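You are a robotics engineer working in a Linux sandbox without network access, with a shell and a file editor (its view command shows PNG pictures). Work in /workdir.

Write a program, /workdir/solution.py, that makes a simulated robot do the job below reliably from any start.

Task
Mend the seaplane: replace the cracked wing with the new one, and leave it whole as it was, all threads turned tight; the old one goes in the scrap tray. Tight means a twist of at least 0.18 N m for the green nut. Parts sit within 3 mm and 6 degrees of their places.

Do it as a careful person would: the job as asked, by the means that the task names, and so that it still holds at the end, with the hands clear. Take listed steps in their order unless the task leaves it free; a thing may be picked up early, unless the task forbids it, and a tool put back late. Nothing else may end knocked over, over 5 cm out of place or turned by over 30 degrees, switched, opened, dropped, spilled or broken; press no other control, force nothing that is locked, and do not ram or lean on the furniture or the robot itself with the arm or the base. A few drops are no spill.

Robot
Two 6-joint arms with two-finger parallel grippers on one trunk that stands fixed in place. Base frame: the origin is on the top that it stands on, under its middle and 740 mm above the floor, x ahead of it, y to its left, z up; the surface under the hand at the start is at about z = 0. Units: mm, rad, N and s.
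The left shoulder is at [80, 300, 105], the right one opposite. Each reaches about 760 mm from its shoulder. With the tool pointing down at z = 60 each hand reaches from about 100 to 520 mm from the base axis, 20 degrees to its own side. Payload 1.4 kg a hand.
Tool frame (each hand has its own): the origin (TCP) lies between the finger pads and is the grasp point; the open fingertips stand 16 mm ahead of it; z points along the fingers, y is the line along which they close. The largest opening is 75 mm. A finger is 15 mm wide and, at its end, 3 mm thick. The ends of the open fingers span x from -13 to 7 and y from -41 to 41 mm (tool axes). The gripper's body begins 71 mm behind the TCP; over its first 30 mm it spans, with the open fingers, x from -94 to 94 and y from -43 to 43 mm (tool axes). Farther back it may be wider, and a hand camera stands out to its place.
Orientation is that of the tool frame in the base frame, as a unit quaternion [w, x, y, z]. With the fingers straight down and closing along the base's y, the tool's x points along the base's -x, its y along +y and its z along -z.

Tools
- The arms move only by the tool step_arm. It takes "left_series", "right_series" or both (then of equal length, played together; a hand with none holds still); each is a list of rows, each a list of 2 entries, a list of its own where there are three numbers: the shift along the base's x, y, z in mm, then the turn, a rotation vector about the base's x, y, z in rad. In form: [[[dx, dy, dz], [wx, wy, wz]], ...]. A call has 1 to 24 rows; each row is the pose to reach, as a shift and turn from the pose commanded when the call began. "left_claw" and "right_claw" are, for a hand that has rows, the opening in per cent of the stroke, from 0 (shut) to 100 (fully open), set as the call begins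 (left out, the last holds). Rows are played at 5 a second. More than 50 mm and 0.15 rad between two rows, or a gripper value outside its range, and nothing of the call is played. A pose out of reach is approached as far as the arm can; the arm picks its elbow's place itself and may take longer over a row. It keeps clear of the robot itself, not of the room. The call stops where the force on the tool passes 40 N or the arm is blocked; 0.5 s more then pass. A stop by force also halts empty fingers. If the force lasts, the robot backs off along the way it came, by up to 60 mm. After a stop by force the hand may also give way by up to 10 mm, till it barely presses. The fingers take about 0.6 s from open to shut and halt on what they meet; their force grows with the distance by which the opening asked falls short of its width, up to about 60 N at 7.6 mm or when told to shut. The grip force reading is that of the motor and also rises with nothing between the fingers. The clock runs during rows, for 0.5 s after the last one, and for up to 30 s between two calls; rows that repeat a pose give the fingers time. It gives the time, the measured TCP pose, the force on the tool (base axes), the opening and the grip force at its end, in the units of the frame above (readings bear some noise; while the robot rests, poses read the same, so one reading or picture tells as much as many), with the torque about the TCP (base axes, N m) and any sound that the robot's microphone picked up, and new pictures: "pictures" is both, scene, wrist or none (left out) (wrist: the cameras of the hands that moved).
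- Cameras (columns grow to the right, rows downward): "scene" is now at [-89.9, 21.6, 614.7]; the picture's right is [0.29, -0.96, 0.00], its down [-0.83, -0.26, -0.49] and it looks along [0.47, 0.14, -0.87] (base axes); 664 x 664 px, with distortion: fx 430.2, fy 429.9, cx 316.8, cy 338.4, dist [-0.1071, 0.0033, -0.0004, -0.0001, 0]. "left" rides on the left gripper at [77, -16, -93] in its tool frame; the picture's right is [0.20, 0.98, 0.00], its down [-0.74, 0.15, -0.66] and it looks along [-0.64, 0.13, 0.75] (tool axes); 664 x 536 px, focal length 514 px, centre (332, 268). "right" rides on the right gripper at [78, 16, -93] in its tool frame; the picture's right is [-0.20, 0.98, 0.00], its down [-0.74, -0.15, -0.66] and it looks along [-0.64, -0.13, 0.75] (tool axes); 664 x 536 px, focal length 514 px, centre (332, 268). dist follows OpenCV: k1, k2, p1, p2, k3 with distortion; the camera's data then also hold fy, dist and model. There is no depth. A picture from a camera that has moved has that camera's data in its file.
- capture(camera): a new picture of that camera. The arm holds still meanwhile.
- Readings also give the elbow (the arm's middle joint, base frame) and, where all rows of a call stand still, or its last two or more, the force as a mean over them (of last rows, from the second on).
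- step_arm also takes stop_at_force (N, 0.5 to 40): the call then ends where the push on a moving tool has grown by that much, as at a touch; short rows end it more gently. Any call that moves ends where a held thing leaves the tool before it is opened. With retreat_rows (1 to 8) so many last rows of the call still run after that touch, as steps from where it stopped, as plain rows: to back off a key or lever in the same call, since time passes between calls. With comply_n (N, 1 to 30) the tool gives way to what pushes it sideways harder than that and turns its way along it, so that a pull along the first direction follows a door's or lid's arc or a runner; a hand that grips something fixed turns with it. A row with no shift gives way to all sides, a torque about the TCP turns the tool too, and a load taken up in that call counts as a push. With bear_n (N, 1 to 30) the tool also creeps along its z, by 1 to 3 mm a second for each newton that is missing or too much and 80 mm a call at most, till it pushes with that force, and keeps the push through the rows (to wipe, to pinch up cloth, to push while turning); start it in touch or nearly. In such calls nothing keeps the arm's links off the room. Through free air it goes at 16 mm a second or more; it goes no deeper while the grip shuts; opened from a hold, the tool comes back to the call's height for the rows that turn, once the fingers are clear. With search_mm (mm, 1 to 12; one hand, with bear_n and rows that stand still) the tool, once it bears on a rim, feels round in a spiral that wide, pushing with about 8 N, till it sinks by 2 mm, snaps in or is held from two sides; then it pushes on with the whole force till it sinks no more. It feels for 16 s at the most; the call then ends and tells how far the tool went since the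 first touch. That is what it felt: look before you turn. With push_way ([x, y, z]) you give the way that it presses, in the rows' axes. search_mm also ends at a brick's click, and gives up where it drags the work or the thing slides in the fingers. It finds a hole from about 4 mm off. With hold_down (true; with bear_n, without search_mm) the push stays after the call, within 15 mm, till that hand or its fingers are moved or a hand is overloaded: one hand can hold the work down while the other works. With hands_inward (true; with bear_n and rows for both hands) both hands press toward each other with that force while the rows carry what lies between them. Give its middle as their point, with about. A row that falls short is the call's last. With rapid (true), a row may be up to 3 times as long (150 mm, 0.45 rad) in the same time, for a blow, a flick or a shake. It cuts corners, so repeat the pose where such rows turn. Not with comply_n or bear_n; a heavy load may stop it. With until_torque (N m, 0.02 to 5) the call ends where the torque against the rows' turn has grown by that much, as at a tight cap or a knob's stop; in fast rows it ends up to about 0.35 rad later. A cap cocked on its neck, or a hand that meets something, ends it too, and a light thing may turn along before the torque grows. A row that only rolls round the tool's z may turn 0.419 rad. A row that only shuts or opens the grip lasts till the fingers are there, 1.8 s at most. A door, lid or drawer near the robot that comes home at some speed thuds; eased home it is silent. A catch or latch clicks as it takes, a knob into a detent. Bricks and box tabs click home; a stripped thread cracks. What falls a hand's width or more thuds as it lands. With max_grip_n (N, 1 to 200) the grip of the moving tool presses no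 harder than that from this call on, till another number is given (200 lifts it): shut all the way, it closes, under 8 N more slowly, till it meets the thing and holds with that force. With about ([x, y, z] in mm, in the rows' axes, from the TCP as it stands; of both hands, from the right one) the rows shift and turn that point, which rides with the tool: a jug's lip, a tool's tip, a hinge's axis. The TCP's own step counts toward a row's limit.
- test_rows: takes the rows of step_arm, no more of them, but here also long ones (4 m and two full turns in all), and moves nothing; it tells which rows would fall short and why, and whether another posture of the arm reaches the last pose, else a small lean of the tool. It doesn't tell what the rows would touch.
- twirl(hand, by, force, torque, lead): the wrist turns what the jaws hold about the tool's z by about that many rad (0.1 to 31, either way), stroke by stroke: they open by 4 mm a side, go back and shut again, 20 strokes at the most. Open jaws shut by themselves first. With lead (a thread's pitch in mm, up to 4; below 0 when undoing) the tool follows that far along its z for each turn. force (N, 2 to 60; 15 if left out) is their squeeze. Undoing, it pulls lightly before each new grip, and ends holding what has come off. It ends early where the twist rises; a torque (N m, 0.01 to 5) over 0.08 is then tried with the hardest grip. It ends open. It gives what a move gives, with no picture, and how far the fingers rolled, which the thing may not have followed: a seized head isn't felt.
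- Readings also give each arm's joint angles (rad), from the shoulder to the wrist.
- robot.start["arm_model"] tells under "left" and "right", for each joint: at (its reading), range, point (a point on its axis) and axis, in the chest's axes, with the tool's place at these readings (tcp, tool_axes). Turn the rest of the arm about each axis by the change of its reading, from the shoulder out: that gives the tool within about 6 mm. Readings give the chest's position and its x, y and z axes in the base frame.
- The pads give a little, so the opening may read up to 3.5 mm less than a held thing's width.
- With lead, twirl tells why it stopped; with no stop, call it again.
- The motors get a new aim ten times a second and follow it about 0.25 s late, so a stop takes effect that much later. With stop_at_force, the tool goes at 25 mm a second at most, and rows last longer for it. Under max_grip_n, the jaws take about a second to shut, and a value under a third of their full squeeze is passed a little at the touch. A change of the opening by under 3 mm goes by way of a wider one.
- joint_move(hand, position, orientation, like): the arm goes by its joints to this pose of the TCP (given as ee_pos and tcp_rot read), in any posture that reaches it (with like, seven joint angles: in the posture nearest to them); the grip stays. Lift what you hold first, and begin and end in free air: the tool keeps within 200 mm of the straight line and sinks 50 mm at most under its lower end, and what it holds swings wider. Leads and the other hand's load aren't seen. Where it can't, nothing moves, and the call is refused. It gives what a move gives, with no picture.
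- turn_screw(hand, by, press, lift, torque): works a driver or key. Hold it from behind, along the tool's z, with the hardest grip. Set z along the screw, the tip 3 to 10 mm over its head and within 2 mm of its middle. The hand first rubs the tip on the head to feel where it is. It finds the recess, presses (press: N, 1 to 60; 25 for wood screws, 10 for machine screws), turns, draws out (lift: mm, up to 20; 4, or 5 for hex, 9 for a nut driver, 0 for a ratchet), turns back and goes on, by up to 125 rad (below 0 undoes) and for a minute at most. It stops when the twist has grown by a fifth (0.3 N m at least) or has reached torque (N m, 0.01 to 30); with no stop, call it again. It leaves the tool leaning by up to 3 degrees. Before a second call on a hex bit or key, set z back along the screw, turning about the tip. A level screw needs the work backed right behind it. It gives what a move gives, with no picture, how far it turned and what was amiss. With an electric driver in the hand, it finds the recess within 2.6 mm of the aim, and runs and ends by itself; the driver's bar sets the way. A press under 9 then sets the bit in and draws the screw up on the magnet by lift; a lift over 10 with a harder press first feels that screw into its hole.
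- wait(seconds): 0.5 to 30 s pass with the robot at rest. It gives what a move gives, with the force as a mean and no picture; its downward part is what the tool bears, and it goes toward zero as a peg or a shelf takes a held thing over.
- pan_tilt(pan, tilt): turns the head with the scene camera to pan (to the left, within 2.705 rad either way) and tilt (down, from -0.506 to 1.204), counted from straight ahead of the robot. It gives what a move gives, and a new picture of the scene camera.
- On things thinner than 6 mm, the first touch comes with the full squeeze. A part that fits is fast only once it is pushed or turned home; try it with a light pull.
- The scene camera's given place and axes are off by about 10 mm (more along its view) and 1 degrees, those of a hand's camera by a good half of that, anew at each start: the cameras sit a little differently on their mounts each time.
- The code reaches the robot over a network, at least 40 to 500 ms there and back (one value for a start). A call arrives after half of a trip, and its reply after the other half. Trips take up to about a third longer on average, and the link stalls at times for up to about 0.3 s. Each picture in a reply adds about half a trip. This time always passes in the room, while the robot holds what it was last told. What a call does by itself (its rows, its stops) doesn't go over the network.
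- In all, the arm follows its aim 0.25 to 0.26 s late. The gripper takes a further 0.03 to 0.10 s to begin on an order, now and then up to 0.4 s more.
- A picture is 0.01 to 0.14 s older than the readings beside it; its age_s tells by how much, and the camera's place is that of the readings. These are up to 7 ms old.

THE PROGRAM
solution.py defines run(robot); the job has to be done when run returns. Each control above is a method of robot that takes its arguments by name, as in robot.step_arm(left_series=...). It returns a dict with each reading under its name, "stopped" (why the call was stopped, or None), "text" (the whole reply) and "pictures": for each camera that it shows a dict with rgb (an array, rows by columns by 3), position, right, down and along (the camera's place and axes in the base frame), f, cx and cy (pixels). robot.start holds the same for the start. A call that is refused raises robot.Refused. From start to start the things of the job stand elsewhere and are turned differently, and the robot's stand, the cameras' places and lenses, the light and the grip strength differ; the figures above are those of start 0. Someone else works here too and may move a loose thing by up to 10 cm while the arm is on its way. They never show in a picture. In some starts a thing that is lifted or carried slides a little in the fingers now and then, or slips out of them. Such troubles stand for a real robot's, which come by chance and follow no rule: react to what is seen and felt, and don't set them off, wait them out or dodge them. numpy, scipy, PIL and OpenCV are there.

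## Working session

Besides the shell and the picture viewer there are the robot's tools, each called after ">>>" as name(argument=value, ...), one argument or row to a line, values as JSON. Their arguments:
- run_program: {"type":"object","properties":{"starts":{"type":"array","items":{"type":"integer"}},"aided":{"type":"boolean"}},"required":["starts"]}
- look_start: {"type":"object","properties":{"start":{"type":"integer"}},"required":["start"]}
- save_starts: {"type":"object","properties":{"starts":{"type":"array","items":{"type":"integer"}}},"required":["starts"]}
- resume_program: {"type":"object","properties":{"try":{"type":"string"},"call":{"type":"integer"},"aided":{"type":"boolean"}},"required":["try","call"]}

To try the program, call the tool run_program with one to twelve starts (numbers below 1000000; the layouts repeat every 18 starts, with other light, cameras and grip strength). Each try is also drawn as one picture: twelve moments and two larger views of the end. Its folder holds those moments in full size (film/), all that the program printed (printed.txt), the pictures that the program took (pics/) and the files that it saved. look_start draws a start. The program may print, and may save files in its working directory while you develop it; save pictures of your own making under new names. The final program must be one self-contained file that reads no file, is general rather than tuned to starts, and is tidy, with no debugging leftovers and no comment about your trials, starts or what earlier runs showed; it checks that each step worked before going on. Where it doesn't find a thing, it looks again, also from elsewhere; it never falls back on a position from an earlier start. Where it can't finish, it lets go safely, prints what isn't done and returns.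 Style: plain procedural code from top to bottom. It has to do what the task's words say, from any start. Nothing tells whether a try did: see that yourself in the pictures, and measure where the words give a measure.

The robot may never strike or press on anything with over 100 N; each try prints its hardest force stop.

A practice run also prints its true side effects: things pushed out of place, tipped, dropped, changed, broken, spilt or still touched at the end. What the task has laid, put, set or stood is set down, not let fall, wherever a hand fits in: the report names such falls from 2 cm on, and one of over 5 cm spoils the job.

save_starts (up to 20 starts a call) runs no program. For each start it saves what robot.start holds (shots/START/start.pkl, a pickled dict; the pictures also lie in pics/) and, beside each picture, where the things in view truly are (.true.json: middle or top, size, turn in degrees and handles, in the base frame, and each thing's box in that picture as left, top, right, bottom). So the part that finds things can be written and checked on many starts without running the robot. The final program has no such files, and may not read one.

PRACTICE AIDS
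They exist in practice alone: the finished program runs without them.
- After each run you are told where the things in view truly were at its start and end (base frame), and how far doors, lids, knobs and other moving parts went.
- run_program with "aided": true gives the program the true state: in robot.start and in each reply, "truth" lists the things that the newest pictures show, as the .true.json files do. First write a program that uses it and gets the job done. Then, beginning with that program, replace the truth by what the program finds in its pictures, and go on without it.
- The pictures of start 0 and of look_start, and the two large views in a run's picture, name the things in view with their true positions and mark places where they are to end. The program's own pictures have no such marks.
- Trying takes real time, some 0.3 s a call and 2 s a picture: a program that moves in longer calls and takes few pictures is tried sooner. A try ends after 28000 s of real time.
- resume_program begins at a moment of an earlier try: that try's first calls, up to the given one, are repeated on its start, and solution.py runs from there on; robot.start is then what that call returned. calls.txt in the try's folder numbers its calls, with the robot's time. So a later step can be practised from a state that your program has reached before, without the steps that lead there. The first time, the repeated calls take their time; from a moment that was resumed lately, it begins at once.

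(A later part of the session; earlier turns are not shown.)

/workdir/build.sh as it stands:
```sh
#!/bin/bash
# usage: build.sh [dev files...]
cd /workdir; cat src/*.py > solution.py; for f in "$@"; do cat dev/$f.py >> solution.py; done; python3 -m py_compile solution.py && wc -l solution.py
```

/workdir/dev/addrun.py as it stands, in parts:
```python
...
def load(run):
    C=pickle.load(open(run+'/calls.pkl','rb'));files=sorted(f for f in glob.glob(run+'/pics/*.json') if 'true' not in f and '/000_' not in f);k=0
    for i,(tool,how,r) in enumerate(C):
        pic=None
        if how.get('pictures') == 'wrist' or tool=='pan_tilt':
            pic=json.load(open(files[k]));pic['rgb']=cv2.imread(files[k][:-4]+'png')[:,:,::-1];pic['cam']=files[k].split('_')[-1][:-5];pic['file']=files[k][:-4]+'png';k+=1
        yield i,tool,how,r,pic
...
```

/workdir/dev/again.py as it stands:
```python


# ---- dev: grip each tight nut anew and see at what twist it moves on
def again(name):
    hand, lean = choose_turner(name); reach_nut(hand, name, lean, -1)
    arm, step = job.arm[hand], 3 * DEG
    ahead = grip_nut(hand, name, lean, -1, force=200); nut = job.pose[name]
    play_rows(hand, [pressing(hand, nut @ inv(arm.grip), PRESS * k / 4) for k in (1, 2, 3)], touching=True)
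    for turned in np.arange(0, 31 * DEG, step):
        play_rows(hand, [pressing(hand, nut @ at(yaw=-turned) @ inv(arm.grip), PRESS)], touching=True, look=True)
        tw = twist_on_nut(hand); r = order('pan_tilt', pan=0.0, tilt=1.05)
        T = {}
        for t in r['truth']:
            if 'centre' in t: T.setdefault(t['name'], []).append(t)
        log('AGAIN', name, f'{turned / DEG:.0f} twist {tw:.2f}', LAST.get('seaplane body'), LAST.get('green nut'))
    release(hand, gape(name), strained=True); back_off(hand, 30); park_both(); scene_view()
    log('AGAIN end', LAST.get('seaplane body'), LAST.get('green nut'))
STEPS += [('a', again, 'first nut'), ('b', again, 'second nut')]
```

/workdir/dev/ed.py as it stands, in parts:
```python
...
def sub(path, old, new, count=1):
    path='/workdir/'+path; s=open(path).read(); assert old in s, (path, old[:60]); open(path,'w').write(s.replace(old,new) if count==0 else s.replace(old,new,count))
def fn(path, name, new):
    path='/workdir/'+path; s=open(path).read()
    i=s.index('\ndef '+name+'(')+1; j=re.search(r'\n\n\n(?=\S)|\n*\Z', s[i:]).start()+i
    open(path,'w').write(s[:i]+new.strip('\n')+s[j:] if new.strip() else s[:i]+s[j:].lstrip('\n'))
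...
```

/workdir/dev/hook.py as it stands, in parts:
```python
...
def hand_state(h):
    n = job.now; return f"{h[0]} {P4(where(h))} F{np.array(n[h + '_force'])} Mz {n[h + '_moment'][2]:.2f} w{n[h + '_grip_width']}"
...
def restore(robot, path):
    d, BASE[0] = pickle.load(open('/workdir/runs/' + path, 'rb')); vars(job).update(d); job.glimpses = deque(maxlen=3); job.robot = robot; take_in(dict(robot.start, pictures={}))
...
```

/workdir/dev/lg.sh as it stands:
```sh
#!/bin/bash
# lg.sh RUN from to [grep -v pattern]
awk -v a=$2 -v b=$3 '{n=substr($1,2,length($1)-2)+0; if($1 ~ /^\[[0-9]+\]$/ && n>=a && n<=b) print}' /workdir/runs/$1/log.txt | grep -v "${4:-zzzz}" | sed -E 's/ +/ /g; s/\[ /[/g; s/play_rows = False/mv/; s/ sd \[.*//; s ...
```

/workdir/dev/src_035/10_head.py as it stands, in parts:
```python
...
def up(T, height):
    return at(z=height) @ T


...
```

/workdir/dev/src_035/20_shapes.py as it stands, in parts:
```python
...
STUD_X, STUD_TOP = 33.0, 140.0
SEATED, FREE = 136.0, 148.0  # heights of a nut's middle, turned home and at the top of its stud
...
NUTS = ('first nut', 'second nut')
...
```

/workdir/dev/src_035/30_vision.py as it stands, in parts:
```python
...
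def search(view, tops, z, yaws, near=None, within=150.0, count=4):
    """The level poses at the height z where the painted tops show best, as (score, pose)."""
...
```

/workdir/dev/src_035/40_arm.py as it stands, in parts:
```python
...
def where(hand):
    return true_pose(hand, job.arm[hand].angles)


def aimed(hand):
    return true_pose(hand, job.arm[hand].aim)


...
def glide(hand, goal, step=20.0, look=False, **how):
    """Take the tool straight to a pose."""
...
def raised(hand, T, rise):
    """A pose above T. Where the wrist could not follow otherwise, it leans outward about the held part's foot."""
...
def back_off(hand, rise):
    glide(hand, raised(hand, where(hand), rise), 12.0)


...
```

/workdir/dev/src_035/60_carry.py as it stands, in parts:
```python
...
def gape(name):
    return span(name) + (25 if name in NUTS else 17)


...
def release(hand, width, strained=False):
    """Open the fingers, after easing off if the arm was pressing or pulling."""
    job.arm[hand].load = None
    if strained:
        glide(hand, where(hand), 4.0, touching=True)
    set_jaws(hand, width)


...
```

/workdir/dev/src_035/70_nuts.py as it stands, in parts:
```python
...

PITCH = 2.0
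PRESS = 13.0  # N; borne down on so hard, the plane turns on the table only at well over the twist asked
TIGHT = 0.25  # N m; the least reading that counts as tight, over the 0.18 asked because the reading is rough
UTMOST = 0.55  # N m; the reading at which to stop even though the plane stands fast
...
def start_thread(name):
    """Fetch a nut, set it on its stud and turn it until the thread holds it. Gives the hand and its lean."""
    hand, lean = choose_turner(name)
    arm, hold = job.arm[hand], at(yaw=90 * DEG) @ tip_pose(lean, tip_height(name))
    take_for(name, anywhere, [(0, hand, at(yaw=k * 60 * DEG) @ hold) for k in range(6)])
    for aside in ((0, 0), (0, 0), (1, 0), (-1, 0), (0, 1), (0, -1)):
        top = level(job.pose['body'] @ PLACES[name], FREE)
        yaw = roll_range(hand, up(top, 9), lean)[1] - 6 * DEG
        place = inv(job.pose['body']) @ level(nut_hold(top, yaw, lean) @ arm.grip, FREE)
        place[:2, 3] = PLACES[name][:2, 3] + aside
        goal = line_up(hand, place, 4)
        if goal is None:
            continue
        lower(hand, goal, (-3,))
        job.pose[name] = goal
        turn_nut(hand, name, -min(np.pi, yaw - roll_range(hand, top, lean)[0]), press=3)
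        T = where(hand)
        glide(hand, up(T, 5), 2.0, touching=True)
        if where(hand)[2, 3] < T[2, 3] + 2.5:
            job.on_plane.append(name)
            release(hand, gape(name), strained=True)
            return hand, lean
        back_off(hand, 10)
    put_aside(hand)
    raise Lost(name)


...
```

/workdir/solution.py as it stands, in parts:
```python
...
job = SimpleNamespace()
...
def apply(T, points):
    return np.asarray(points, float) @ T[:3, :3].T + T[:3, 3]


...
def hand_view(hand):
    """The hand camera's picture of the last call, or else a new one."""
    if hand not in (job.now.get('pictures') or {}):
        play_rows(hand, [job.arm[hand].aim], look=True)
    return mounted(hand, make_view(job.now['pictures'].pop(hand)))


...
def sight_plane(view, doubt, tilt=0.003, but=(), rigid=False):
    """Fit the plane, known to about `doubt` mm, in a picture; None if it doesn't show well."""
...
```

View /tmp/m.png

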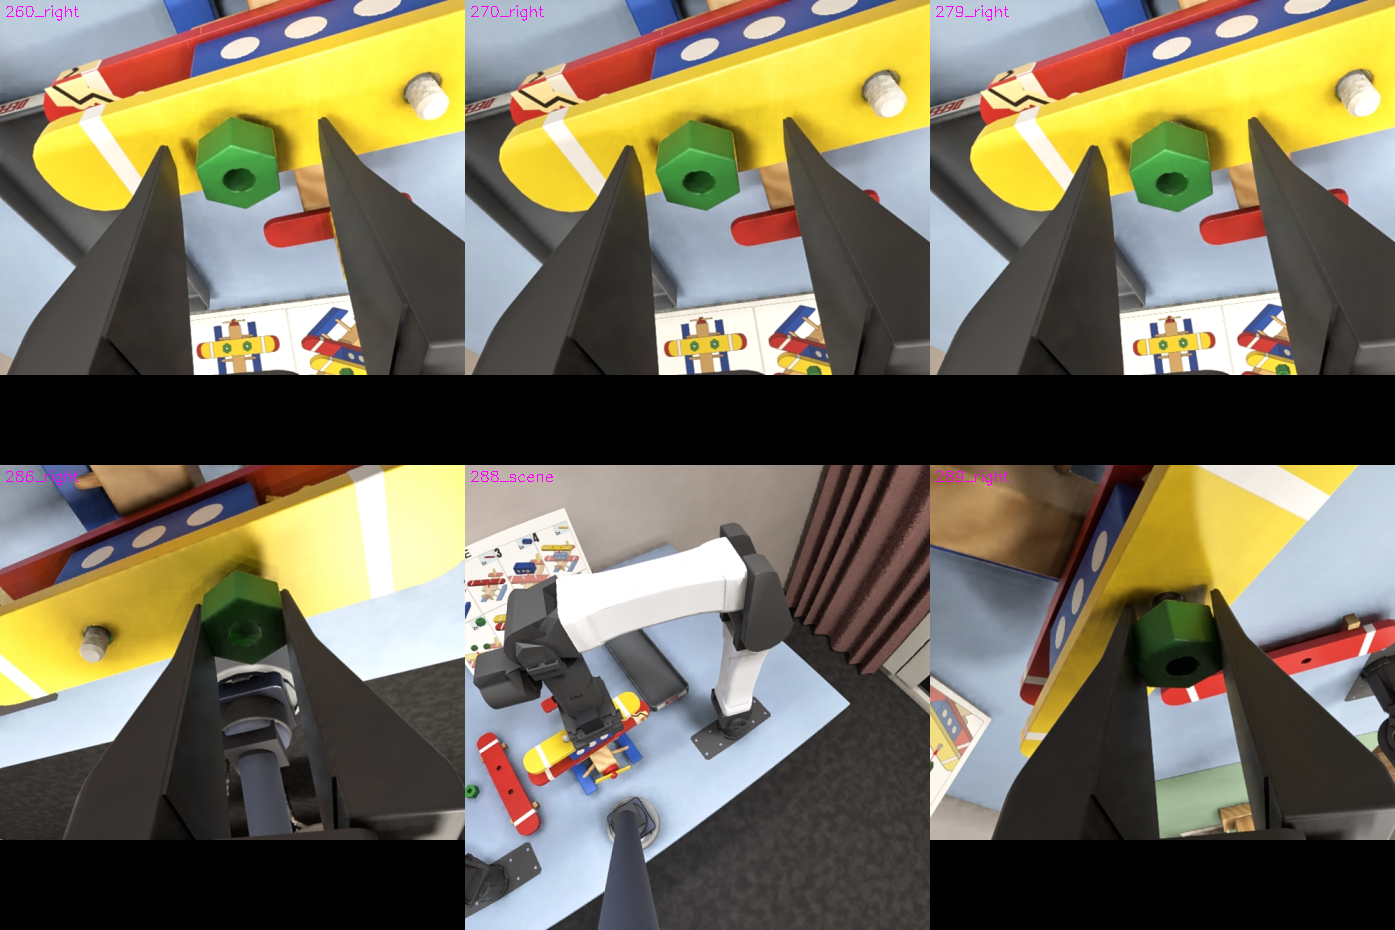

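```bash
cd /workdir && cp solution.py dev/solution_035.py && ./build.sh hook && echo "STOP = 3" >> solution.py && grep -h -E "plane_hangs" runs/03[0-4]*/log.txt | awk '{print $2,$3,$4}' | sort | uniq -c; for r in runs/030_start1*/ ; do grep -A6 -E "lift_free .* nut 9" $r/log.txt | grep -E "play_rows|fit#|plane_hangs" | sed -E 's/ +/ /g' | cut -c1-190 | head -8; done | head -70
```

```text
2334 solution.py
     69 plane_hangs = False
[113] play_rows = False n3 l [159.7 61.8 161.7 174.9 1.3] F[-0.9 2. -5.6] Mz -0.04 w26.3 err[ 0.1 0.9 -6. 1.1] spare 5
[114] play_rows = False n4 l [159.1 62.2 159.6 175. 0.5] F[1.2 2.3 1.4] Mz -0.01 w26.3 err[-0.6 1.3 0.9 0.4] spare 7
[115] play_rows = False n3 l [159.2 62.3 159.1 174.9 0.6] F[-0.5 -0.5 1.3] Mz -0.03 w52.2 err[-0.5 1.4 0.3 0.4] spare 7
[117] play_rows = False n15 l [159.9 61.2 157.9 -4.7 0.5] F[-0.6 -1.7 0.6] Mz -0.02 w52.2 err[-0.7 0.3 -0.6 0.5] spare 4
[117] fit#140 n5 r33 276=0.86 d [-2. 0.7 -0. 0.1 -0.1 -0.7]
[124] play_rows = False n3 l [ 160.2 59.9 169.6 -124.8 0.3] F[-0.2 0. -0.8] Mz -0.01 w26.4 err[ 0.1 -0.2 0.8 0.4] spare 5
[125] play_rows = False n1 l [ 160.3 59.9 169.6 -124.8 0.3] F[-0.4 -0.1 -0.5] Mz -0.02 w26.4 err[ 0.2 -0.2 0.8 0.4] spare 5
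[125] fit#142 n5 r34 189=0.88 d [ 1.5 0.2 0.2 0.1 -0.4 0.7]
[109] play_rows = False n3 l [ 164.2 105.4 162.6 -140.5 4.6] F[ 2.4 -2.6 -4.2] Mz -0.08 w26.2 err[-0.1 2.7 -5.7 2.2] spare 3
[110] play_rows = False n4 l [ 164.7 106.6 160.3 -140.3 5.1] F[-0.4 3.2 2.1] Mz -0.01 w26.2 err[-0.1 4.6 1. 1. ] spare 3
[111] play_rows = False n3 l [ 163.7 105.7 160. -140.2 4.9] F[0.1 0.3 0.3] Mz -0.02 w52.0 err[-1.1 3.7 0.8 0.9] spare 3
[113] play_rows = False n15 l [167.5 99.2 159.1 39.6 3.7] F[ 1.2 -0.4 -0.5] Mz 0.01 w52.0 err[ 1.1 -4.1 0.3 0.8] spare 5
[113] fit#104 n5 r32 177=0.64 d [-7.2 3.2 0.2 0.1 0. 0.7]
[119] play_rows = False n3 l [ 164.1 107.7 169.3 -142.3 4.2] F[ 1.4 -0.8 2. ] Mz 0.01 w26.2 err[-0.4 1.6 0.2 0.3] spare 3
[120] play_rows = False n1 l [ 164.4 107.9 169.3 -142.2 4.1] F[ 0.1 -0.6 -1.3] Mz -0.02 w26.2 err[-0.1 1.8 0.2 0.5] spare 3
[120] fit#106 n5 r34 232=0.86 d [ 0.9 -0.8 0.4 0.1 -0.1 1.2]
[114] play_rows = False n3 l [ 168.5 65.4 162. -136.2 1.2] F[-1.8 2.3 -7.6] Mz -0.03 w26.4 err[-1.1 0.8 -6.2 1.3] spare 4
[115] play_rows = False n3 l [ 167.9 67. 159.8 -136.2 0.4] F[ 1.4 -0.6 1.8] Mz -0.03 w26.4 err[-1.8 2.5 0.6 0.5] spare 6
[116] play_rows = False n3 l [ 167.8 66.7 159.8 -136.3 0.3] F[0.1 0.1 0.6] Mz -0.03 w52.6 err[-1.8 2.2 0.6 0.4] spare 6
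[118] play_rows = False n15 l [169.6 63.1 157.9 44. 0.1] F[ 1. -0.9 0.9] Mz 0.02 w52.6 err[ 0.4 -1. -0.9 0.3] spare 6
[118] fit#107 n5 r30 182=0.77 d [-0.8 0.3 -0. 0.1 -0. 0.2]
[124] play_rows = False n3 l [ 168.9 64.2 169.9 -135.8 0.5] F[-0.6 0.1 -0.6] Mz 0.03 w26.2 err[-0.5 -0.1 1. 0.5] spare 3
[125] play_rows = False n1 l [ 169. 64. 169.8 -135.7 0.4] F[-0.5 0.3 -1. ] Mz 0.01 w26.2 err[-0.3 -0.3 1. 0.4] spare 3
[125] fit#109 n5 r33 204=0.86 d [ 0.8 -0.4 0.3 0.1 -0.2 0.1]
[115] play_rows = False n3 l [ 246.6 92.5 161. -150. 3.7] F[-2.8 3.1 -7.4] Mz -0.04 w26.2 err[-0.4 0.3 -6.7 1.6] spare 3
[116] play_rows = False n3 l [ 246. 93.4 159.9 -150. 3.7] F[0.6 1.6 2.7] Mz 0.03 w26.2 err[-1.2 1.3 1.2 0.9] spare 5
[117] play_rows = False n3 l [ 246.5 93.3 159.6 -150. 3.7] F[ 0. -0.7 0.6] Mz 0.00 w52.6 err[-0.7 1.2 0.9 0.8] spare 5
[118] play_rows = False n11 l [249.9 94.1 156.9 90. 4. ] F[ 1. -0.6 0.3] Mz 0.04 w52.6 err[ 1.2 -0. -1.8 0.6] spare 6
[118] fit#104 n5 r31 161=0.78 d [-2.8 1.5 0. -0. 0. -0.2]
[123] play_rows = False n3 l [ 246. 92.2 169.7 -125.9 4. ] F[0.2 0. 0.3] Mz -0.03 w26.2 err[-0.7 -0.5 0.7 0.7] spare 3
[124] play_rows = False n1 l [ 245.9 92.1 169.7 -125.9 3.9] F[ 0.3 0.2 -0.4] Mz -0.04 w26.2 err[-0.8 -0.7 0.7 0.7] spare 3
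[124] fit#106 n5 r33 269=0.86 d [-0.8 -1.4 0.3 0. 0. 2.1]
[123] play_rows = False n3 r [357.9 -84.2 161.6 -70.5 8.4] F[ 0. -1.1 -4.2] Mz 0.04 w26.4 err[ 0. -0.5 -7.7 1.9] spare 3
[124] play_rows = False n4 r [358.9 -83.5 161. -70.5 8.3] F[0.8 2. 1.2] Mz -0.03 w26.4 err[ 0.4 -0.3 0.7 0.4] spare 3
[125] play_rows = False n3 r [358.5 -83.5 161. -70.5 8.3] F[-1. -0.1 -1. ] Mz 0.02 w52.4 err[ 0. -0.3 0.7 0.5] spare 3
[126] play_rows = False n11 r [356. -82.6 158.2 170. 7.9] F[ 0.8 -0.3 0.2] Mz 0.02 w52.4 err[-0. -0.1 -0.8 0.3] spare 6
[126] fit#116 n5 r33 365=0.95 d [-0.4 -0. 0.2 0. 0.2 -0.1]
[129] play_rows = False n3 r [357.4 -84.8 160.1 -69.9 7.8] F[-3.1 -2.1 -6. ] Mz 0.02 w26.4 err[-1. -0.1 -8.1 2. ] spare 4
[130] play_rows = False n4 r [359.3 -84.1 160.1 -69.7 7.9] F[1.9 2.2 0.2] Mz -0.05 w26.4 err[0.4 0.2 0.9 0.4] spare 3
[131] play_rows = False n3 r [360. -83.3 160.7 -69.7 7.9] F[-0.1 -0.3 -0.2] Mz 0.00 w52.1 err[1.1 1. 1.5 0.4] spare 3
[122] play_rows = False n3 l [ 329.2 133.5 170.3 -121.2 9.2] F[ 3.3 -1.5 2.4] Mz -0.01 w26.4 err[ 2.4 -0.3 0.9 0.6] spare 3
[123] play_rows = False n1 l [ 329.4 133.5 170.2 -121.2 9.2] F[ 0.2 -0.7 0.1] Mz 0.00 w26.4 err[ 2.6 -0.3 0.8 0.6] spare 3
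[123] fit#117 n5 r34 93=0.73 d [-1.5 1.4 -0.2 0.3 0.2 -0.4]
[123] plane_hangs = False 
[124] play_rows = False n1 l [ 327.4 134.6 181.4 -121.1 9.7] F[-0.5 -0.8 -1.7] Mz -0.04 w26.4 err[-1.3 0.7 -0.7 0.6] spare 3
[239] play_rows = False n3 l [ 285.5 76.6 167.4 -126.6 4.3] F[ 4. -2.9 1.8] Mz -0.07 w26.3 err[ 0.8 -2.1 -1.3 0.3] spare 3
[240] play_rows = False n1 l [ 286. 77.1 167.2 -126.5 4.3] F[ 0.6 -0.2 0.8] Mz -0.02 w26.3 err[ 1.2 -1.6 -1.5 0.3] spare 3
[240] fit#146 n4 r29 197=0.83 d [-0.9 1.1 0.5 0.2 0.1 0. ]
[111] play_rows = False n3 l [ 224.2 64. 161.9 -161.6 3.6] F[-0.2 -1.1 -4.8] Mz 0.01 w26.3 err[ 0. -1. -6. 1.4] spare 4
[112] play_rows = False n4 l [ 222.9 65.6 159.5 -161.4 3.7] F[-0.4 -0.4 0.5] Mz -0.06 w26.3 err[-1.3 0.7 0.6 0.2] spare 6
[113] play_rows = False n3 l [ 223. 65.5 159. -161.3 3.8] F[0.2 0.5 0.3] Mz -0.02 w52.4 err[-1.1 0.6 0.1 0.2] spare 6
[115] play_rows = False n15 l [226.1 65.5 158.4 19.4 4. ] F[-0.4 -1.5 0.5] Mz 0.04 w52.4 err[ 0.8 0.2 -0.4 0.4] spare 4
[115] fit#140 n5 r31 160=0.74 d [-0.9 0.5 -0.1 0.1 0.1 -0.8]
[121] play_rows = False n3 l [ 222.9 63.4 169.2 -162. 3.8] F[-1.4 1.7 -2.6] Mz 0.01 w26.3 err[-0.3 -1.2 0.1 0.2] spare 4
[122] play_rows = False n1 l [ 223.2 63.2 169.2 -162. 3.9] F[-0.1 1.7 -0.5] Mz 0.02 w26.3 err[ 0. -1.4 0.1 0.2] spare 4
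[122] fit#142 n5 r35 176=0.84 d [ 0.8 -0.1 -0.3 0.2 0.1 0.5]
[114] play_rows = False n3 l [ 168. 24.2 162.5 -127.3 3.6] F[ 1.3 -2.5 -4.8] Mz -0.01 w26.4 err[-1. -0.4 -8.4 1.5] spare 3
[115] play_rows = False n4 l [ 167.7 25.1 161.7 -127.3 3.9] F[-1.6 3.6 0.5] Mz -0.06 w26.4 err[-1.7 1.1 -0.1 0.1] spare 3
[116] play_rows = False n3 l [ 167.4 24.9 159.4 -127.5 4.1] F[ 0. -0.2 -0.1] Mz 0.00 w52.2 err[-2. 1. -2.4 0.6] spare 3
[118] play_rows = False n15 l [172.2 28. 159.2 52.4 3.8] F[ 0.4 -0.9 0.8] Mz 0.00 w52.2 err[0.5 1. 0.3 0.9] spare 7
[118] fit#112 n5 r32 147=0.71 d [-1.2 0.2 -0.2 -0. -0. -0.2]
[124] play_rows = False n3 l [ 169.1 25. 169.6 -127.6 3.3] F[-0.7 -0.1 -0.9] Mz 0.01 w26.2 err[-0.8 -0.6 0.4 0.6] spare 3
[125] play_rows = False n1 l [ 169.3 24.9 169.6 -127.5 3.4] F[ 0. -0.7 0.1] Mz 0.00 w26.2 err[-0.6 -0.6 0.4 0.5] spare 3
[125] fit#114 n5 r35 146=0.73 d [-0.3 0.8 -0.4 0.1 0.1 0.5]
[123] play_rows = False n3 r [274.2 0.1 160.3 -51.2 12. ] F[-0.3 0.6 -1. ] Mz -0.05 w26.3 err[ 0.3 1. -7.9 1.3] spare 4
[124] play_rows = False n3 r [275. 1.1 159.2 -51.3 11.8] F[-0.6 -0.6 -0.4] Mz -0.01 w26.3 err[ 0.6 1.5 -0.1 0.2] spare 3
[125] play_rows = False n3 r [275. 0.7 159.5 -51.3 11.7] F[-0.9 -1.7 -0.3] Mz -0.01 w52.2 err[0.6 1.1 0.2 0.2] spare 3
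[126] play_rows = False n11 r [ 269. 1.7 158.9 -171.2 12. ] F[0.6 1.1 0.4] Mz -0.03 w52.2 err[ 0.1 -0.1 -0.4 0.2] spare 9
[126] fit#114 n5 r38 279=0.92 d [ 0. -0.2 0.7 0.1 0.1 -0.1]
[132] play_rows = False n3 r [275.8 -0.8 158.3 -55.1 11.5] F[-1.9 -1.8 -4.8] Mz -0.04 w26.4 err[ 0.9 1.1 -8.2 0.6] spare 3
```

>>> run_program(
  starts=[307],
  aided=true,
)

```text
start 307: the program ran to its end; ended at 562 s after 261 calls; force stops 0; side effects: none; picture: runs/036_start307/film.png
truly, at the start (base frame, mm): seaplane body middle [213.0, -7.0, 70.0], turned -91.0 degrees; new wing middle [233.0, 191.0, 19.0], turned 5.0 degrees; cabin block middle [180.0, -6.0, 100.0], turned -91.0 degrees; yellow wing middle [180.0, -6.0, 123.0], turned -91.0 degrees; green nut middle [181.0, 27.0, 136.0], turned -91.0 degrees; green nut middle [179.0, -39.0, 136.0], turned -91.0 degrees; cracked wing middle [180.0, -6.0, 77.0], turned -91.0 degrees; scrap top [355.0, -220.0, 4.0], turned -90.0 degrees; scrap tray middle [355.0, -220.0, 14.0], turned -90.0 degrees; wing rest middle [233.0, 191.0, 7.0], turned -85.0 degrees; seaplane leaflet middle [663.0, -27.0, 133.0], turned -90.0 degrees
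truly, at the end (base frame, mm): seaplane body middle [213.0, -6.0, 70.0], turned -86.0 degrees; new wing middle [233.0, 191.0, 19.0], turned 5.0 degrees; cabin block middle [180.0, -8.0, 100.0], turned -86.0 degrees; yellow wing middle [180.0, -8.0, 123.0], turned -86.0 degrees; green nut middle [259.0, 278.0, 8.0], turned 0.0 degrees; green nut middle [398.0, -97.0, 8.0], turned -150.0 degrees; cracked wing middle [180.0, -8.0, 77.0], turned -86.0 degrees; scrap top [355.0, -220.0, 4.0], turned -90.0 degrees; scrap tray middle [355.0, -220.0, 14.0], turned -90.0 degrees; seaplane leaflet middle [663.0, -27.0, 133.0], turned -90.0 degrees; wing rest middle [233.0, 191.0, 7.0], turned -85.0 degrees
```

```bash
cd /workdir && python3 - <<'E'
import json,numpy as np
for n in (260,270,279,286,289):
    j=json.load(open(f'runs/035_start307/pics/{n}_right.json')); print(n,{k:v for k,v in j.items() if k in('position','along','age_s')})
E
dev/lg.sh 036_start307 225 262 | cut -c1-170
./build.sh hook && cat >> solution.py <<'E'
def run(robot):
    restore(robot, '036_start307/job2.pkl')
    for arm in job.arm.values(): arm.aim = arm.angles
    h='right'
    print(hand_state(h)); print([ (t['name'],t.get('centre'),t.get('tilt'),t.get('yaw')) for t in robot.start.get('truth',[])][:7])
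    job.on_plane.remove('second nut')
    job.now['pictures']=dict(robot.start['pictures'])
    v=hand_view(h)
    pickle.dump((v, {k: v for k, v in vars(job).items() if k not in ('robot', 'now', 'glimpses')}), open('v.pkl','wb'))
    for tilt in (0.003,0.03,0.1):
        p=sight_plane(v,5,tilt)
        print(tilt, p and (P4(p.pose), p.count, p.share, apply(p.pose,[33,0,140])))
E
```

```text
260 {'position': [89.5, -10.3, 242.4], 'along': [0.7095, -0.1676, -0.6845], 'age_s': 0.045}
270 {'position': [90.2, -6.9, 243.4], 'along': [0.7089, -0.176, -0.683], 'age_s': 0.047}
279 {'position': [89.1, -8.9, 243.2], 'along': [0.7106, -0.1809, -0.6799], 'age_s': 0.036}
286 {'position': [259.8, -57.0, 257.1], 'along': [-0.6592, 0.2071, -0.7228], 'age_s': 0.04}
289 {'position': [331.6, -174.5, 219.1], 'along': [0.0517, 0.8282, -0.5581], 'age_s': 0.049}
[225] mv n1 r [172.3 -39.4 158.2 173.6 4.1] F[-0.7 0.7 0.2] Mz 0.02 w52.2 err[0.1 2.5 0.8 0.2] spare 7
[226] mv n1 r [171. -41.3 156.3 173.6 4. ] F[0.9 0.6 0.3] Mz 0.01 w52.2 err[-1.1 0.7 -1.2 0.1] spare 7
[227] mv n1 r [171.3 -42.1 157.8 173.7 3.9] F[1. 2.2 1.8] Mz -0.01 w52.2 err[-0.8 -0.1 0.4 0.2] spare 7
[228] mv n3 r [171.7 -42.6 159.9 173.7 4. ] F[0.3 0.8 0. ] Mz 0.00 w26.3 err[0.4 -0.5 2.1 0.3] spare 7
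[228] close_on = True r [171.7 -42.6 159.9 173.7 4. ] F[0.3 0.8 0. ] Mz 0.00 w26.3
[230] mv n23 r [176.5 -41.7 161.1 -7.2 3.5] F[0.5 -0.3 2. ] Mz -0.04 w26.3 err[3.9 -1.8 0.2 1.1] spare 4
[231] mv n3 r [175.7 -41.4 160.3 -6.4 3.7] F[0.3 0. 1.2] Mz -0.02 w52.5 err[3.1 -1.5 -0.6 0.5] spare 4
[233] TRUTH {'green nut': [(259, 278, 8, 0, 0), (182, -41, 146, -37, 0)]}
[233] mv n15 r [169.2 -37.8 158.2 173.5 4.2] F[1. 1. 0.1] Mz 0.03 w52.5 err[-0.7 1.8 -0.2 0.3] spare 7
[233] fit#201 n4 r35 215=0.86 d [-0.3 0.7 -0.2 -0.2 0.2 -0. ]
[233] fit#202 n1 r10 41=0.91 d [-0.1 -0.4 -0. 0. 0. -0.8]
[233] sight_on_studs = True AT [33. -0. 146.6 48.3 0. ] z 146.55 drift [2.1 -0.2 -0. 5.5 0. ]
[234] mv n1 r [171.4 -41.6 157.4 172.8 4.2] F[0.2 1.3 0.9] Mz -0.02 w52.5 err[-1.4 -0. -1. 0.3] spare 7
[235] mv n1 r [172.9 -41.2 159.4 172.9 4.1] F[0.3 -1.6 -0.9] Mz 0.00 w52.5 err[0.1 0.4 1. 0.3] spare 7
[236] mv n1 r [172.6 -41.2 158.2 172.6 3.9] F[0.9 2.4 1.3] Mz 0.04 w52.5 err[-0.2 0.4 -0.2 0.1] spare 7
[237] mv n3 r [172.2 -41.8 158.8 172.4 3.9] F[0.8 0.9 0.7] Mz 0.06 w26.2 err[-0.4 -0.6 0.6 0.2] spare 7
[237] close_on = True r [172.2 -41.8 158.8 172.4 3.9] F[0.8 0.9 0.7] Mz 0.06 w26.2
[239] mv n23 r [176.3 -42.1 159.3 -8.4 3.5] F[-1.3 -1.2 4.1] Mz -0.06 w26.2 err[3.5 -2.1 -0.4 0.9] spare 5
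[239] lift_free right second nut 9
[240] mv n3 r [175.8 -40.3 162. -8. 3.7] F[-1.1 -0.4 -4.8] Mz 0.00 w26.2 err[3. -0.3 -6.8 1.2] spare 3
[241] mv n3 r [174.9 -41.1 159.7 -8. 3.4] F[1. -0.8 2. ] Mz 0.08 w26.2 err[2.1 -1. -0.1 0.7] spare 5
[242] mv n3 r [173.8 -40.4 158.8 -7.5 3.8] F[0.6 0.2 0.7] Mz -0.01 w52.4 err[1. -0.4 -0.9 0.2] spare 5
[244] TRUTH {'seaplane b': [(213, -6, 70, -85, 0)], 'cabin bloc': [(180, -8, 100, -86, 0)], 'yellow win': [(180, -8, 123, -86, 0)], 'green nut': [(259, 278, 8, 0, 0), (18
[244] mv n15 r [169.5 -40.1 159.2 172.5 3.9] F[0.4 0.8 0.7] Mz -0.01 w52.4 err[-0.4 -0.5 -0.3 0.2] spare 7
[244] fit#203 n4 r35 208=0.85 d [0.6 0.3 -0.1 -0.2 0.2 0.2]
[244] fit#204 n1 r10 46=0.96 d [0. 0.4 0. -0. -0. -1.5]
[244] sight_on_studs = True AT [33. 0. 147.6 -133.2 0. ] z 147.57 drift [2.7 0.1 -0. 5.7 0. ]
[245] mv n1 r [173.6 -42.2 158.8 171.3 4.1] F[-1.6 -2.3 -0.5] Mz -0.01 w52.4 err[0.3 0. -0.7 0.2] spare 7
[246] mv n3 r [174.1 -42.7 158.8 171.2 4.4] F[-0.1 1.3 -0.2] Mz -0.01 w26.1 err[0.6 -0.6 0.1 0.3] spare 7
[246] close_on = True r [174.1 -42.7 158.8 171.2 4.4] F[-0.1 1.3 -0.2] Mz -0.01 w26.1
[248] mv n23 r [173.3 -42.1 159.3 -9.1 4.2] F[0.4 2. 1.6] Mz -0.03 w26.1 err[1.8 -2.2 0. 0.8] spare 5
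[248] lift_free right second nut 9
[249] mv n3 r [174. -39.5 169.6 -8.9 4.1] F[-1.5 -1.5 -1.2] Mz -0.02 w26.1 err[2.5 0.5 1.4 0.4] spare 3
[250] TRUTH {'seaplane b': [(213, -6, 70, -86, 0)], 'green nut': [(259, 278, 8, 0, 0), (183, -39, 158, -39, 1)]}
[250] mv n1 r [174.2 -39.4 169.6 -8.9 4. ] F[-0.2 -0.7 -0.9] Mz -0.02 w26.1 err[2.7 0.6 1.4 0.5] spare 3
[250] fit#205 n4 r32 186=0.67 d [-0.4 -0.6 -0.1 0.2 0.2 -0.7]
[250] plane_hangs = False 
[251] mv n2 r [172.3 -40.7 180.3 -8.6 5. ] F[-0.3 1.1 -0.4] Mz -0.03 w26.1 err[-1.5 -0.1 -1.3 0.4] spare 3
[251] put_aside right
[252] TRUTH {'green nut': [(259, 278, 8, 0, 0), (180, -39, 169, -39, 2)]}
[252] choose_spot = [390. -100. 8. -150. 0.] 
[252] lay_down right [390. -100. 8. -150. 0.] [0. 0. 0. 0. 0.]
[254] TRUTH {'green nut': [(259, 278, 8, 0, 0), (395, -98, 49, -150, 0)]}
[254] mv n25 r [387.4 -101.5 62. -120.1 4.3] F[0.1 0. 0.1] Mz 0.00 w26.1 err[-2.4 -1.2 -2.3 0.1] spare 22
[254] fit#206 n1 r28 37=0.84 d [-0.2 -0.2 -0.2 0.3 0.3 -0.7]
[254] check_grip = True 
[254] lower right [390. -100. 8. -150. 0.] (30,18,6,-2)
[255] mv n5 r [390.4 -99.5 52.3 -119.4 4.7] F[-1. 1. 0.3] Mz -0.03 w26.1 err[0.6 1. 2.8 0.4] spare 25
[256] mv n5 r [391.4 -99.9 40.2 -119.4 4.8] F[-1.6 -1. 0.3] Mz -0.03 w26.1 err[1.6 0.6 2.7 0.5] spare 27
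[257] mv n5 r [390.7 -100.6 27.9 -119.4 4.7] F[-0.2 0.5 -1.1] Mz -0.02 w26.1 err[0.9 -0. 2.5 0.5] spare 30
[258] mv n5 r [391.2 -100.2 20.8 -119.4 4.7] F[-0.9 0.1 1.7] Mz 0.00 w26.1 err[1.4 0.3 3.4 0.5] spare 31
[259] mv n3 r [391. -100.3 20. -119.4 4.6] F[-0.9 -0.8 0.1] Mz 0.02 w52.1 err[1.2 0.2 2.6 0.4] spare 31
[260] mv n3 r [391.4 -100.2 55.8 -119.3 4.5] F[-2.3 -1.2 -1.5] Mz -0.03 w52.1 err[0.5 0.1 0.8 0.2] spare 24
[261] TRUTH {'green nut': [(259, 278, 8, 0, 0), (398, -97, 8, -150, 0)]}
[261] mv n1 r [391.8 -99.9 56.5 -119.3 4.7] F[-0.7 0.5 -0.5] Mz 0.02 w52.1 err[0.4 0.3 0.7 0.2] spare 24
[261] fit#207 n1 r30 48=1.00 d [-1.1 0.5 1.8 0.1 -0. 0.4]
[261] sight_part = True 
[261] look_at = 2.28 
[261] END real 504 cpu 29 sim 561.6
2334 solution.py
```

>>> resume_program(
  try="035_start307",
  call=246,
  aided=true,
)

```text
start 307: the program ran to its end; ended at 522 s after 0 calls; force stops 0; side effects: sp nut1 is still touched; picture: runs/037_start307/film.png
truly, at the start (base frame, mm): seaplane body middle [213.0, -7.0, 70.0], turned -91.0 degrees; new wing middle [233.0, 191.0, 19.0], turned 5.0 degrees; cabin block middle [180.0, -6.0, 100.0], turned -91.0 degrees; yellow wing middle [180.0, -6.0, 123.0], turned -91.0 degrees; green nut middle [181.0, 27.0, 136.0], turned -91.0 degrees; green nut middle [179.0, -39.0, 136.0], turned -91.0 degrees; cracked wing middle [180.0, -6.0, 77.0], turned -91.0 degrees; scrap top [355.0, -220.0, 4.0], turned -90.0 degrees; scrap tray middle [355.0, -220.0, 14.0], turned -90.0 degrees; wing rest middle [233.0, 191.0, 7.0], turned -85.0 degrees; seaplane leaflet middle [663.0, -27.0, 133.0], turned -90.0 degrees
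truly, at the end (base frame, mm): seaplane body middle [213.0, -9.0, 72.0], turned -86.0 degrees; new wing middle [233.0, 191.0, 19.0], turned 5.0 degrees; cabin block middle [180.0, -10.0, 102.0], turned -86.0 degrees; yellow wing middle [180.0, -9.0, 125.0], turned -86.0 degrees; green nut middle [259.0, 276.0, 8.0], turned 30.0 degrees; green nut middle [182.0, -42.0, 150.0], turned 143.0 degrees; cracked wing middle [180.0, -10.0, 79.0], turned -86.0 degrees; scrap top [355.0, -220.0, 4.0], turned -90.0 degrees; wing rest middle [233.0, 191.0, 7.0], turned -85.0 degrees; scrap tray middle [355.0, -220.0, 14.0], turned -90.0 degrees
r [174.6 -43.3 163.7  -7.6   4.2] F[ 0.3 -0.2 -5.9] Mz 0.01 w26.4
[('seaplane body', [213.0, -9.0, 72.0], 1, -86.0), ('new wing', [233.0, 191.0, 19.0], 0, 5.0), ('cabin block', [180.0, -10.0, 102.0], 1, -86.0), ('yellow wing', [180.0, -9.0, 125.0], 1, -86.0), ('green nut', [259.0, 276.0, 8.0], 0, 30.0), ('green nut', [182.0, -42.0, 150.0], 1, 143.0), ('cracked wing', [180.0, -10.0, 79.0], 1, -86.0)]
0.003 (array([171.7, -10.3,   1.1, -87. ,   0.1]), 170, 0.6463878326996197, array([173.5, -43.3, 141. ]))
0.03 (array([172.1, -13.1,   2.7, -86.8,   1. ]), 182, 0.6946564885496184, array([174.3, -43.7, 143.2]))
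0.1 (array([172.1, -13.1,   2.7, -86.7,   1. ]), 183, 0.7011494252873564, array([174.4, -43.7, 143.3]))
```

```bash
cd /workdir && cat > dev/lifts.py <<'E'
import re,glob,sys,collections,numpy as np
R=collections.defaultdict(list); F=[]
for f in sorted(glob.glob('/workdir/runs/0[2-9]*/log.txt')):
    if int(f.split('/')[-2][:3])<int(sys.argv[1]): continue
    L=open(f).read().split('\n')
    for i,l in enumerate(L):
        m=re.match(r'\[\d+\]( +)lift_free (left|right) (.*) ([\d.]+)$',l)
        if not m: continue
        d=len(m[1]); errs=[]; fit=None; hang=None
        for k in L[i+1:i+40]:
            mm=re.match(r'\[\d+\]( +)',k)
            if not mm or len(mm[1])<=d: break
            e=re.search(r'play_rows = \w+ n(\d+) .*err\[\s*(\S+)\s+(\S+)\s+(\S+)',k)
            if e: errs.append(float(e[4]))
            e=re.search(r'fit#\d+ n\d r\d+ (\d+)=([\d.]+) d \[\s*(\S+)\s+(\S+)\s+(\S+)\s+(\S+)\s+(\S+)',k)
            if e and fit is None: fit=[float(x) for x in e.groups()]
            if 'plane_hangs' in k: hang=k.split('=')[1]
        key=('nut' if 'nut' in m[3] else m[3], 'stud' if float(m[4])!=45 else 'table')
        if errs: R[key].append((min(errs),f.split('/')[-2],l.split()[0]))
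        if fit and hang: F.append(fit)
for k,v in sorted(R.items()):
    a=np.array([x[0] for x in v]); h=collections.Counter(np.floor(a).astype(int))
    print(k,len(a),sorted(h.items()))
F=np.array(F); print(len(F)); print(np.percentile(F,[0,2,10,50,90,98,100],axis=0).round(2))
E
python3 dev/lifts.py 25 | sed 's/np.int64//g'
```

```text
('cabin', 'stud') 82 [((-4), 3), ((-3), 30), ((-2), 38), ((-1), 9), ((0), 2)]
('cabin', 'table') 143 [((-8), 3), ((-7), 4), ((-6), 12), ((-5), 12), ((-4), 17), ((-3), 20), ((-2), 60), ((-1), 14), ((0), 1)]
('cracked wing', 'stud') 82 [((-7), 1), ((-6), 2), ((-5), 10), ((-4), 19), ((-3), 25), ((-2), 19), ((-1), 6)]
('cracked wing', 'table') 22 [((-9), 1), ((-7), 1), ((-5), 3), ((-4), 1), ((-3), 3), ((-2), 12), ((1), 1)]
('new wing', 'table') 92 [((-5), 3), ((-4), 6), ((-3), 24), ((-2), 37), ((-1), 19), ((0), 3)]
('nut', 'stud') 303 [((-9), 43), ((-8), 58), ((-7), 26), ((-6), 14), ((-5), 1), ((-4), 2), ((-3), 16), ((-2), 24), ((-1), 39), ((0), 53), ((1), 22), ((2), 5)]
('nut', 'table') 157 [((-5), 2), ((-4), 11), ((-3), 20), ((-2), 35), ((-1), 60), ((0), 28), ((1), 1)]
('yellow wing', 'stud') 80 [((-3), 6), ((-2), 37), ((-1), 28), ((0), 9)]
('yellow wing', 'table') 91 [((-6), 7), ((-5), 4), ((-4), 10), ((-3), 18), ((-2), 26), ((-1), 24), ((0), 2)]
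166
[[ 7.600e+01  5.400e-01 -8.800e+00 -2.500e+00 -1.400e+00 -4.000e-01
  -4.000e-01]
 [ 8.880e+01  5.900e-01 -1.740e+00 -1.700e+00 -3.700e-01 -2.000e-01
  -3.000e-01]
 [ 1.265e+02  6.700e-01 -9.000e-01 -1.000e+00 -1.000e-01 -1.000e-01
  -2.000e-01]
 [ 2.010e+02  8.100e-01  5.000e-02  1.000e-01  2.000e-01  1.000e-01
   0.000e+00]
 [ 2.865e+02  9.000e-01  1.150e+00  1.100e+00  6.000e-01  2.000e-01
   2.000e-01]
 [ 3.391e+02  9.300e-01  1.900e+00  1.500e+00  7.700e-01  3.000e-01
   8.100e-01]
 [ 3.650e+02  9.500e-01  2.100e+00  4.300e+00  3.300e+00  7.000e-01
   1.700e+00]]
```

```bash
cd /workdir && cat > dev/caught.py <<'E'
import re,glob,sys,collections,numpy as np
out=[]
for f in sorted(glob.glob('/workdir/runs/0[2-9]*/log.txt')):
    if int(f.split('/')[-2][:3])<int(sys.argv[1]): continue
    L=open(f).read().split('\n')
    for i,l in enumerate(L):
        if re.search(r' lower (left|right) .* \(-3\)',l):
            z=[]
            for k in L[i+1:i+12]:
                e=re.search(r'play_rows = \w+ n(\d+) \w \[\s*(\S+)\s+(\S+)\s+(\S+).*err\[\s*(\S+)\s+(\S+)\s+(\S+)',k)
                if e: z.append((int(e[1]),float(e[4]),float(e[7])))
            if len(z)>3 and z[1][0]>8: out.append((round(z[2][1]-z[1][1],1),f.split('/')[-2],l.split()[0]))
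a=np.array([o[0] for o in out]); print(len(a),sorted(collections.Counter((np.floor(a*2)/2).tolist()).items()))
print([o for o in out if o[0]>1.4])
E
python3 dev/caught.py 25; grep -l "plane_hangs = True" runs/0[2-3]*/log.txt; grep -h -B3 "plane_hangs = True" runs/0[2-3]*/log.txt | sed -E 's/ +/ /g' | cut -c1-200 | head -30; cat dev/ed.py; grep -n "lift_free\|plane_hangs" src/*.py dev/drop.py dev/again.py
```

```text
118 [(-0.5, 1), (0.0, 18), (0.5, 38), (1.0, 41), (1.5, 13), (2.0, 6), (6.0, 1)]
[(2.2, '025_start69', '[566]'), (1.6, '025_start73', '[495]'), (1.6, '025_start74', '[543]'), (1.5, '025_start75', '[423]'), (2.2, '026_start79', '[580]'), (2.2, '027_start87', '[735]'), (1.6, '028_start92', '[604]'), (1.5, '028_start97', '[491]'), (1.6, '029_start60', '[612]'), (2.2, '030_start100', '[508]'), (6.3, '030_start105', '[510]'), (1.5, '030_start109', '[590]'), (1.5, '030_start110', '[548]'), (1.5, '030_start116', '[527]'), (2.1, '030_start117', '[434]'), (1.5, '030_start117', '[559]'), (1.5, '032_start139', '[549]'), (1.6, '034_start141', '[572]'), (1.5, '034_start202', '[539]'), (2.0, '034_start220', '[532]')]
runs/029_start86/log.txt
[116] TRUTH {'seaplane b': [(291, 97, 73, -55, 2)], 'cabin bloc': [(265, 76, 103, -55, 2)], 'yellow win': [(265, 76, 126, -55, 2)], 'green nut': [(246, 102, 151, 122, 2), (284, 48, 138, -54, 2)], 'cra
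[116] play_rows = False n1 l [ 244.6 96.9 162.4 -148. 4.3] F[-1.8 1.5 -7.4] Mz -0.02 w26.4 err[-2.1 4.7 -5.1 2. ] spare 3
[116] fit#108 n5 r35 230=0.72 d [-8.8 4.3 3.3 0.7 1.7 -0. ]
[116] plane_hangs = True 
import re
def sub(path, old, new, count=1):
    path='/workdir/'+path; s=open(path).read(); assert old in s, (path, old[:60]); open(path,'w').write(s.replace(old,new) if count==0 else s.replace(old,new,count))
def fn(path, name, new):
    path='/workdir/'+path; s=open(path).read()
    i=s.index('\ndef '+name+'(')+1; j=re.search(r'\n\n\n(?=\S)|\n*\Z', s[i:]).start()+i
    open(path,'w').write(s[:i]+new.strip('\n')+s[j:] if new.strip() else s[:i]+s[j:].lstrip('\n'))
H,SH,V,A,S,C,N,R=['src/%s.py'%n for n in '10_head 20_shapes 30_vision 40_arm 50_see 60_carry 70_nuts 80_run'.split()]
src/60_carry.py:248:        if hand is None or lift_free(hand, name, way_out(job.pose[name], name)):
src/60_carry.py:254:def plane_hangs(hand):
src/60_carry.py:260:def lift_free(hand, name, rise):
src/60_carry.py:270:        if name not in NUTS or pose[2, 3] < SEATED - 3 or not plane_hangs(hand):
src/70_nuts.py:140:        if job.pose[name][2, 3] > FREE - 1.1 and lift_free(hand, name, 9):
```

```bash
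cd /workdir && python3 - <<'E'
exec(open('dev/ed.py').read())
fn(C,'plane_hangs','''
def plane_hangs(hand):
    """Whether a lifted nut has drawn the plane up: by a new picture, or if that shows too little, by the arm's sag."""
    plane = sight_plane(hand_view(hand), 8, 0.04)
    if plane is None:
        return where(hand)[2, 3] < aimed(hand)[2, 3] - 4
    return apply(plane.pose, [(-STUD_X, 0, 0), (STUD_X, 0, 0)])[:, 2].max() > 5
''')
sub(N,'''        if job.pose[name][2, 3] > FREE - 1.1 and lift_free(hand, name, 9):
            back_off(hand, 12)
            return hand''','''        if job.pose[name][2, 3] > FREE - 1.1 and lift_free(hand, name, TRIAL_LIFT):
            return hand''')
sub(N,'''        T = where(hand)
        glide(hand, up(T, 5), 2.0, touching=True)
        if where(hand)[2, 3] < T[2, 3] + 2.5:
            job.on_plane.append(name)
            release(hand, gape(name), strained=True)
            return hand, lean
        back_off(hand, 10)
''','''        if not lift_free(hand, name, TRIAL_LIFT):
            job.on_plane.append(name)
            release(hand, gape(name), strained=True)
            return hand, lean
''')
sub(N,'PITCH = 2.0\n','PITCH = 2.0\nTRIAL_LIFT = 21.0  # a nut is drawn up so far to tell whether the thread holds it\n')
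sub(N,'TRIAL_LIFT','TEST_LIFT',0)
E
cat > dev/hang.py <<'E'


# ---- dev: nuts are lifted whatever the arm feels
def lift_free(hand, name, rise, _f=lift_free):
    if not (name in NUTS and rise == TEST_LIFT): return _f(hand, name, rise)
    log('lift_free', hand, name, rise)
    arm, pose, on_plane = job.arm[hand], job.pose[name], job.on_plane
    start, arm.load = pose @ inv(arm.grip), name
    job.on_plane = [part for part in on_plane if part != name]
    lags = []
    for height in (9, rise):
        glide(hand, raised(hand, start, height), 4.0 if name in on_plane else 8.0, touching=True)
        lags.append(where(hand)[2, 3] - start[2, 3] - height)
    seen = []
    global sight_plane
    _s = sight_plane
    def sight_plane(*a, **k):
        seen.append(_s(*a, **k)); return seen[-1]
    hangs = plane_hangs(hand); sight_plane = _s
    p = seen[0]; tb = [(t['centre'][2], t['tilt']) for t in job.now.get('truth', []) if t['name'] == 'yellow wing']
    log('HANGTEST', hangs, np.array(lags), p and (round(float(apply(p.pose, [(-STUD_X, 0, 0), (STUD_X, 0, 0)])[:, 2].max()), 1), p.count, round(p.share, 2)), 'true', tb)
    if not hangs: return True
    glide(hand, start, 3.0, touching=True)
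    arm.load, job.pose[name], job.on_plane = None, pose, on_plane
    return False
E
./build.sh hook hang
```

```text
2358 solution.py
```

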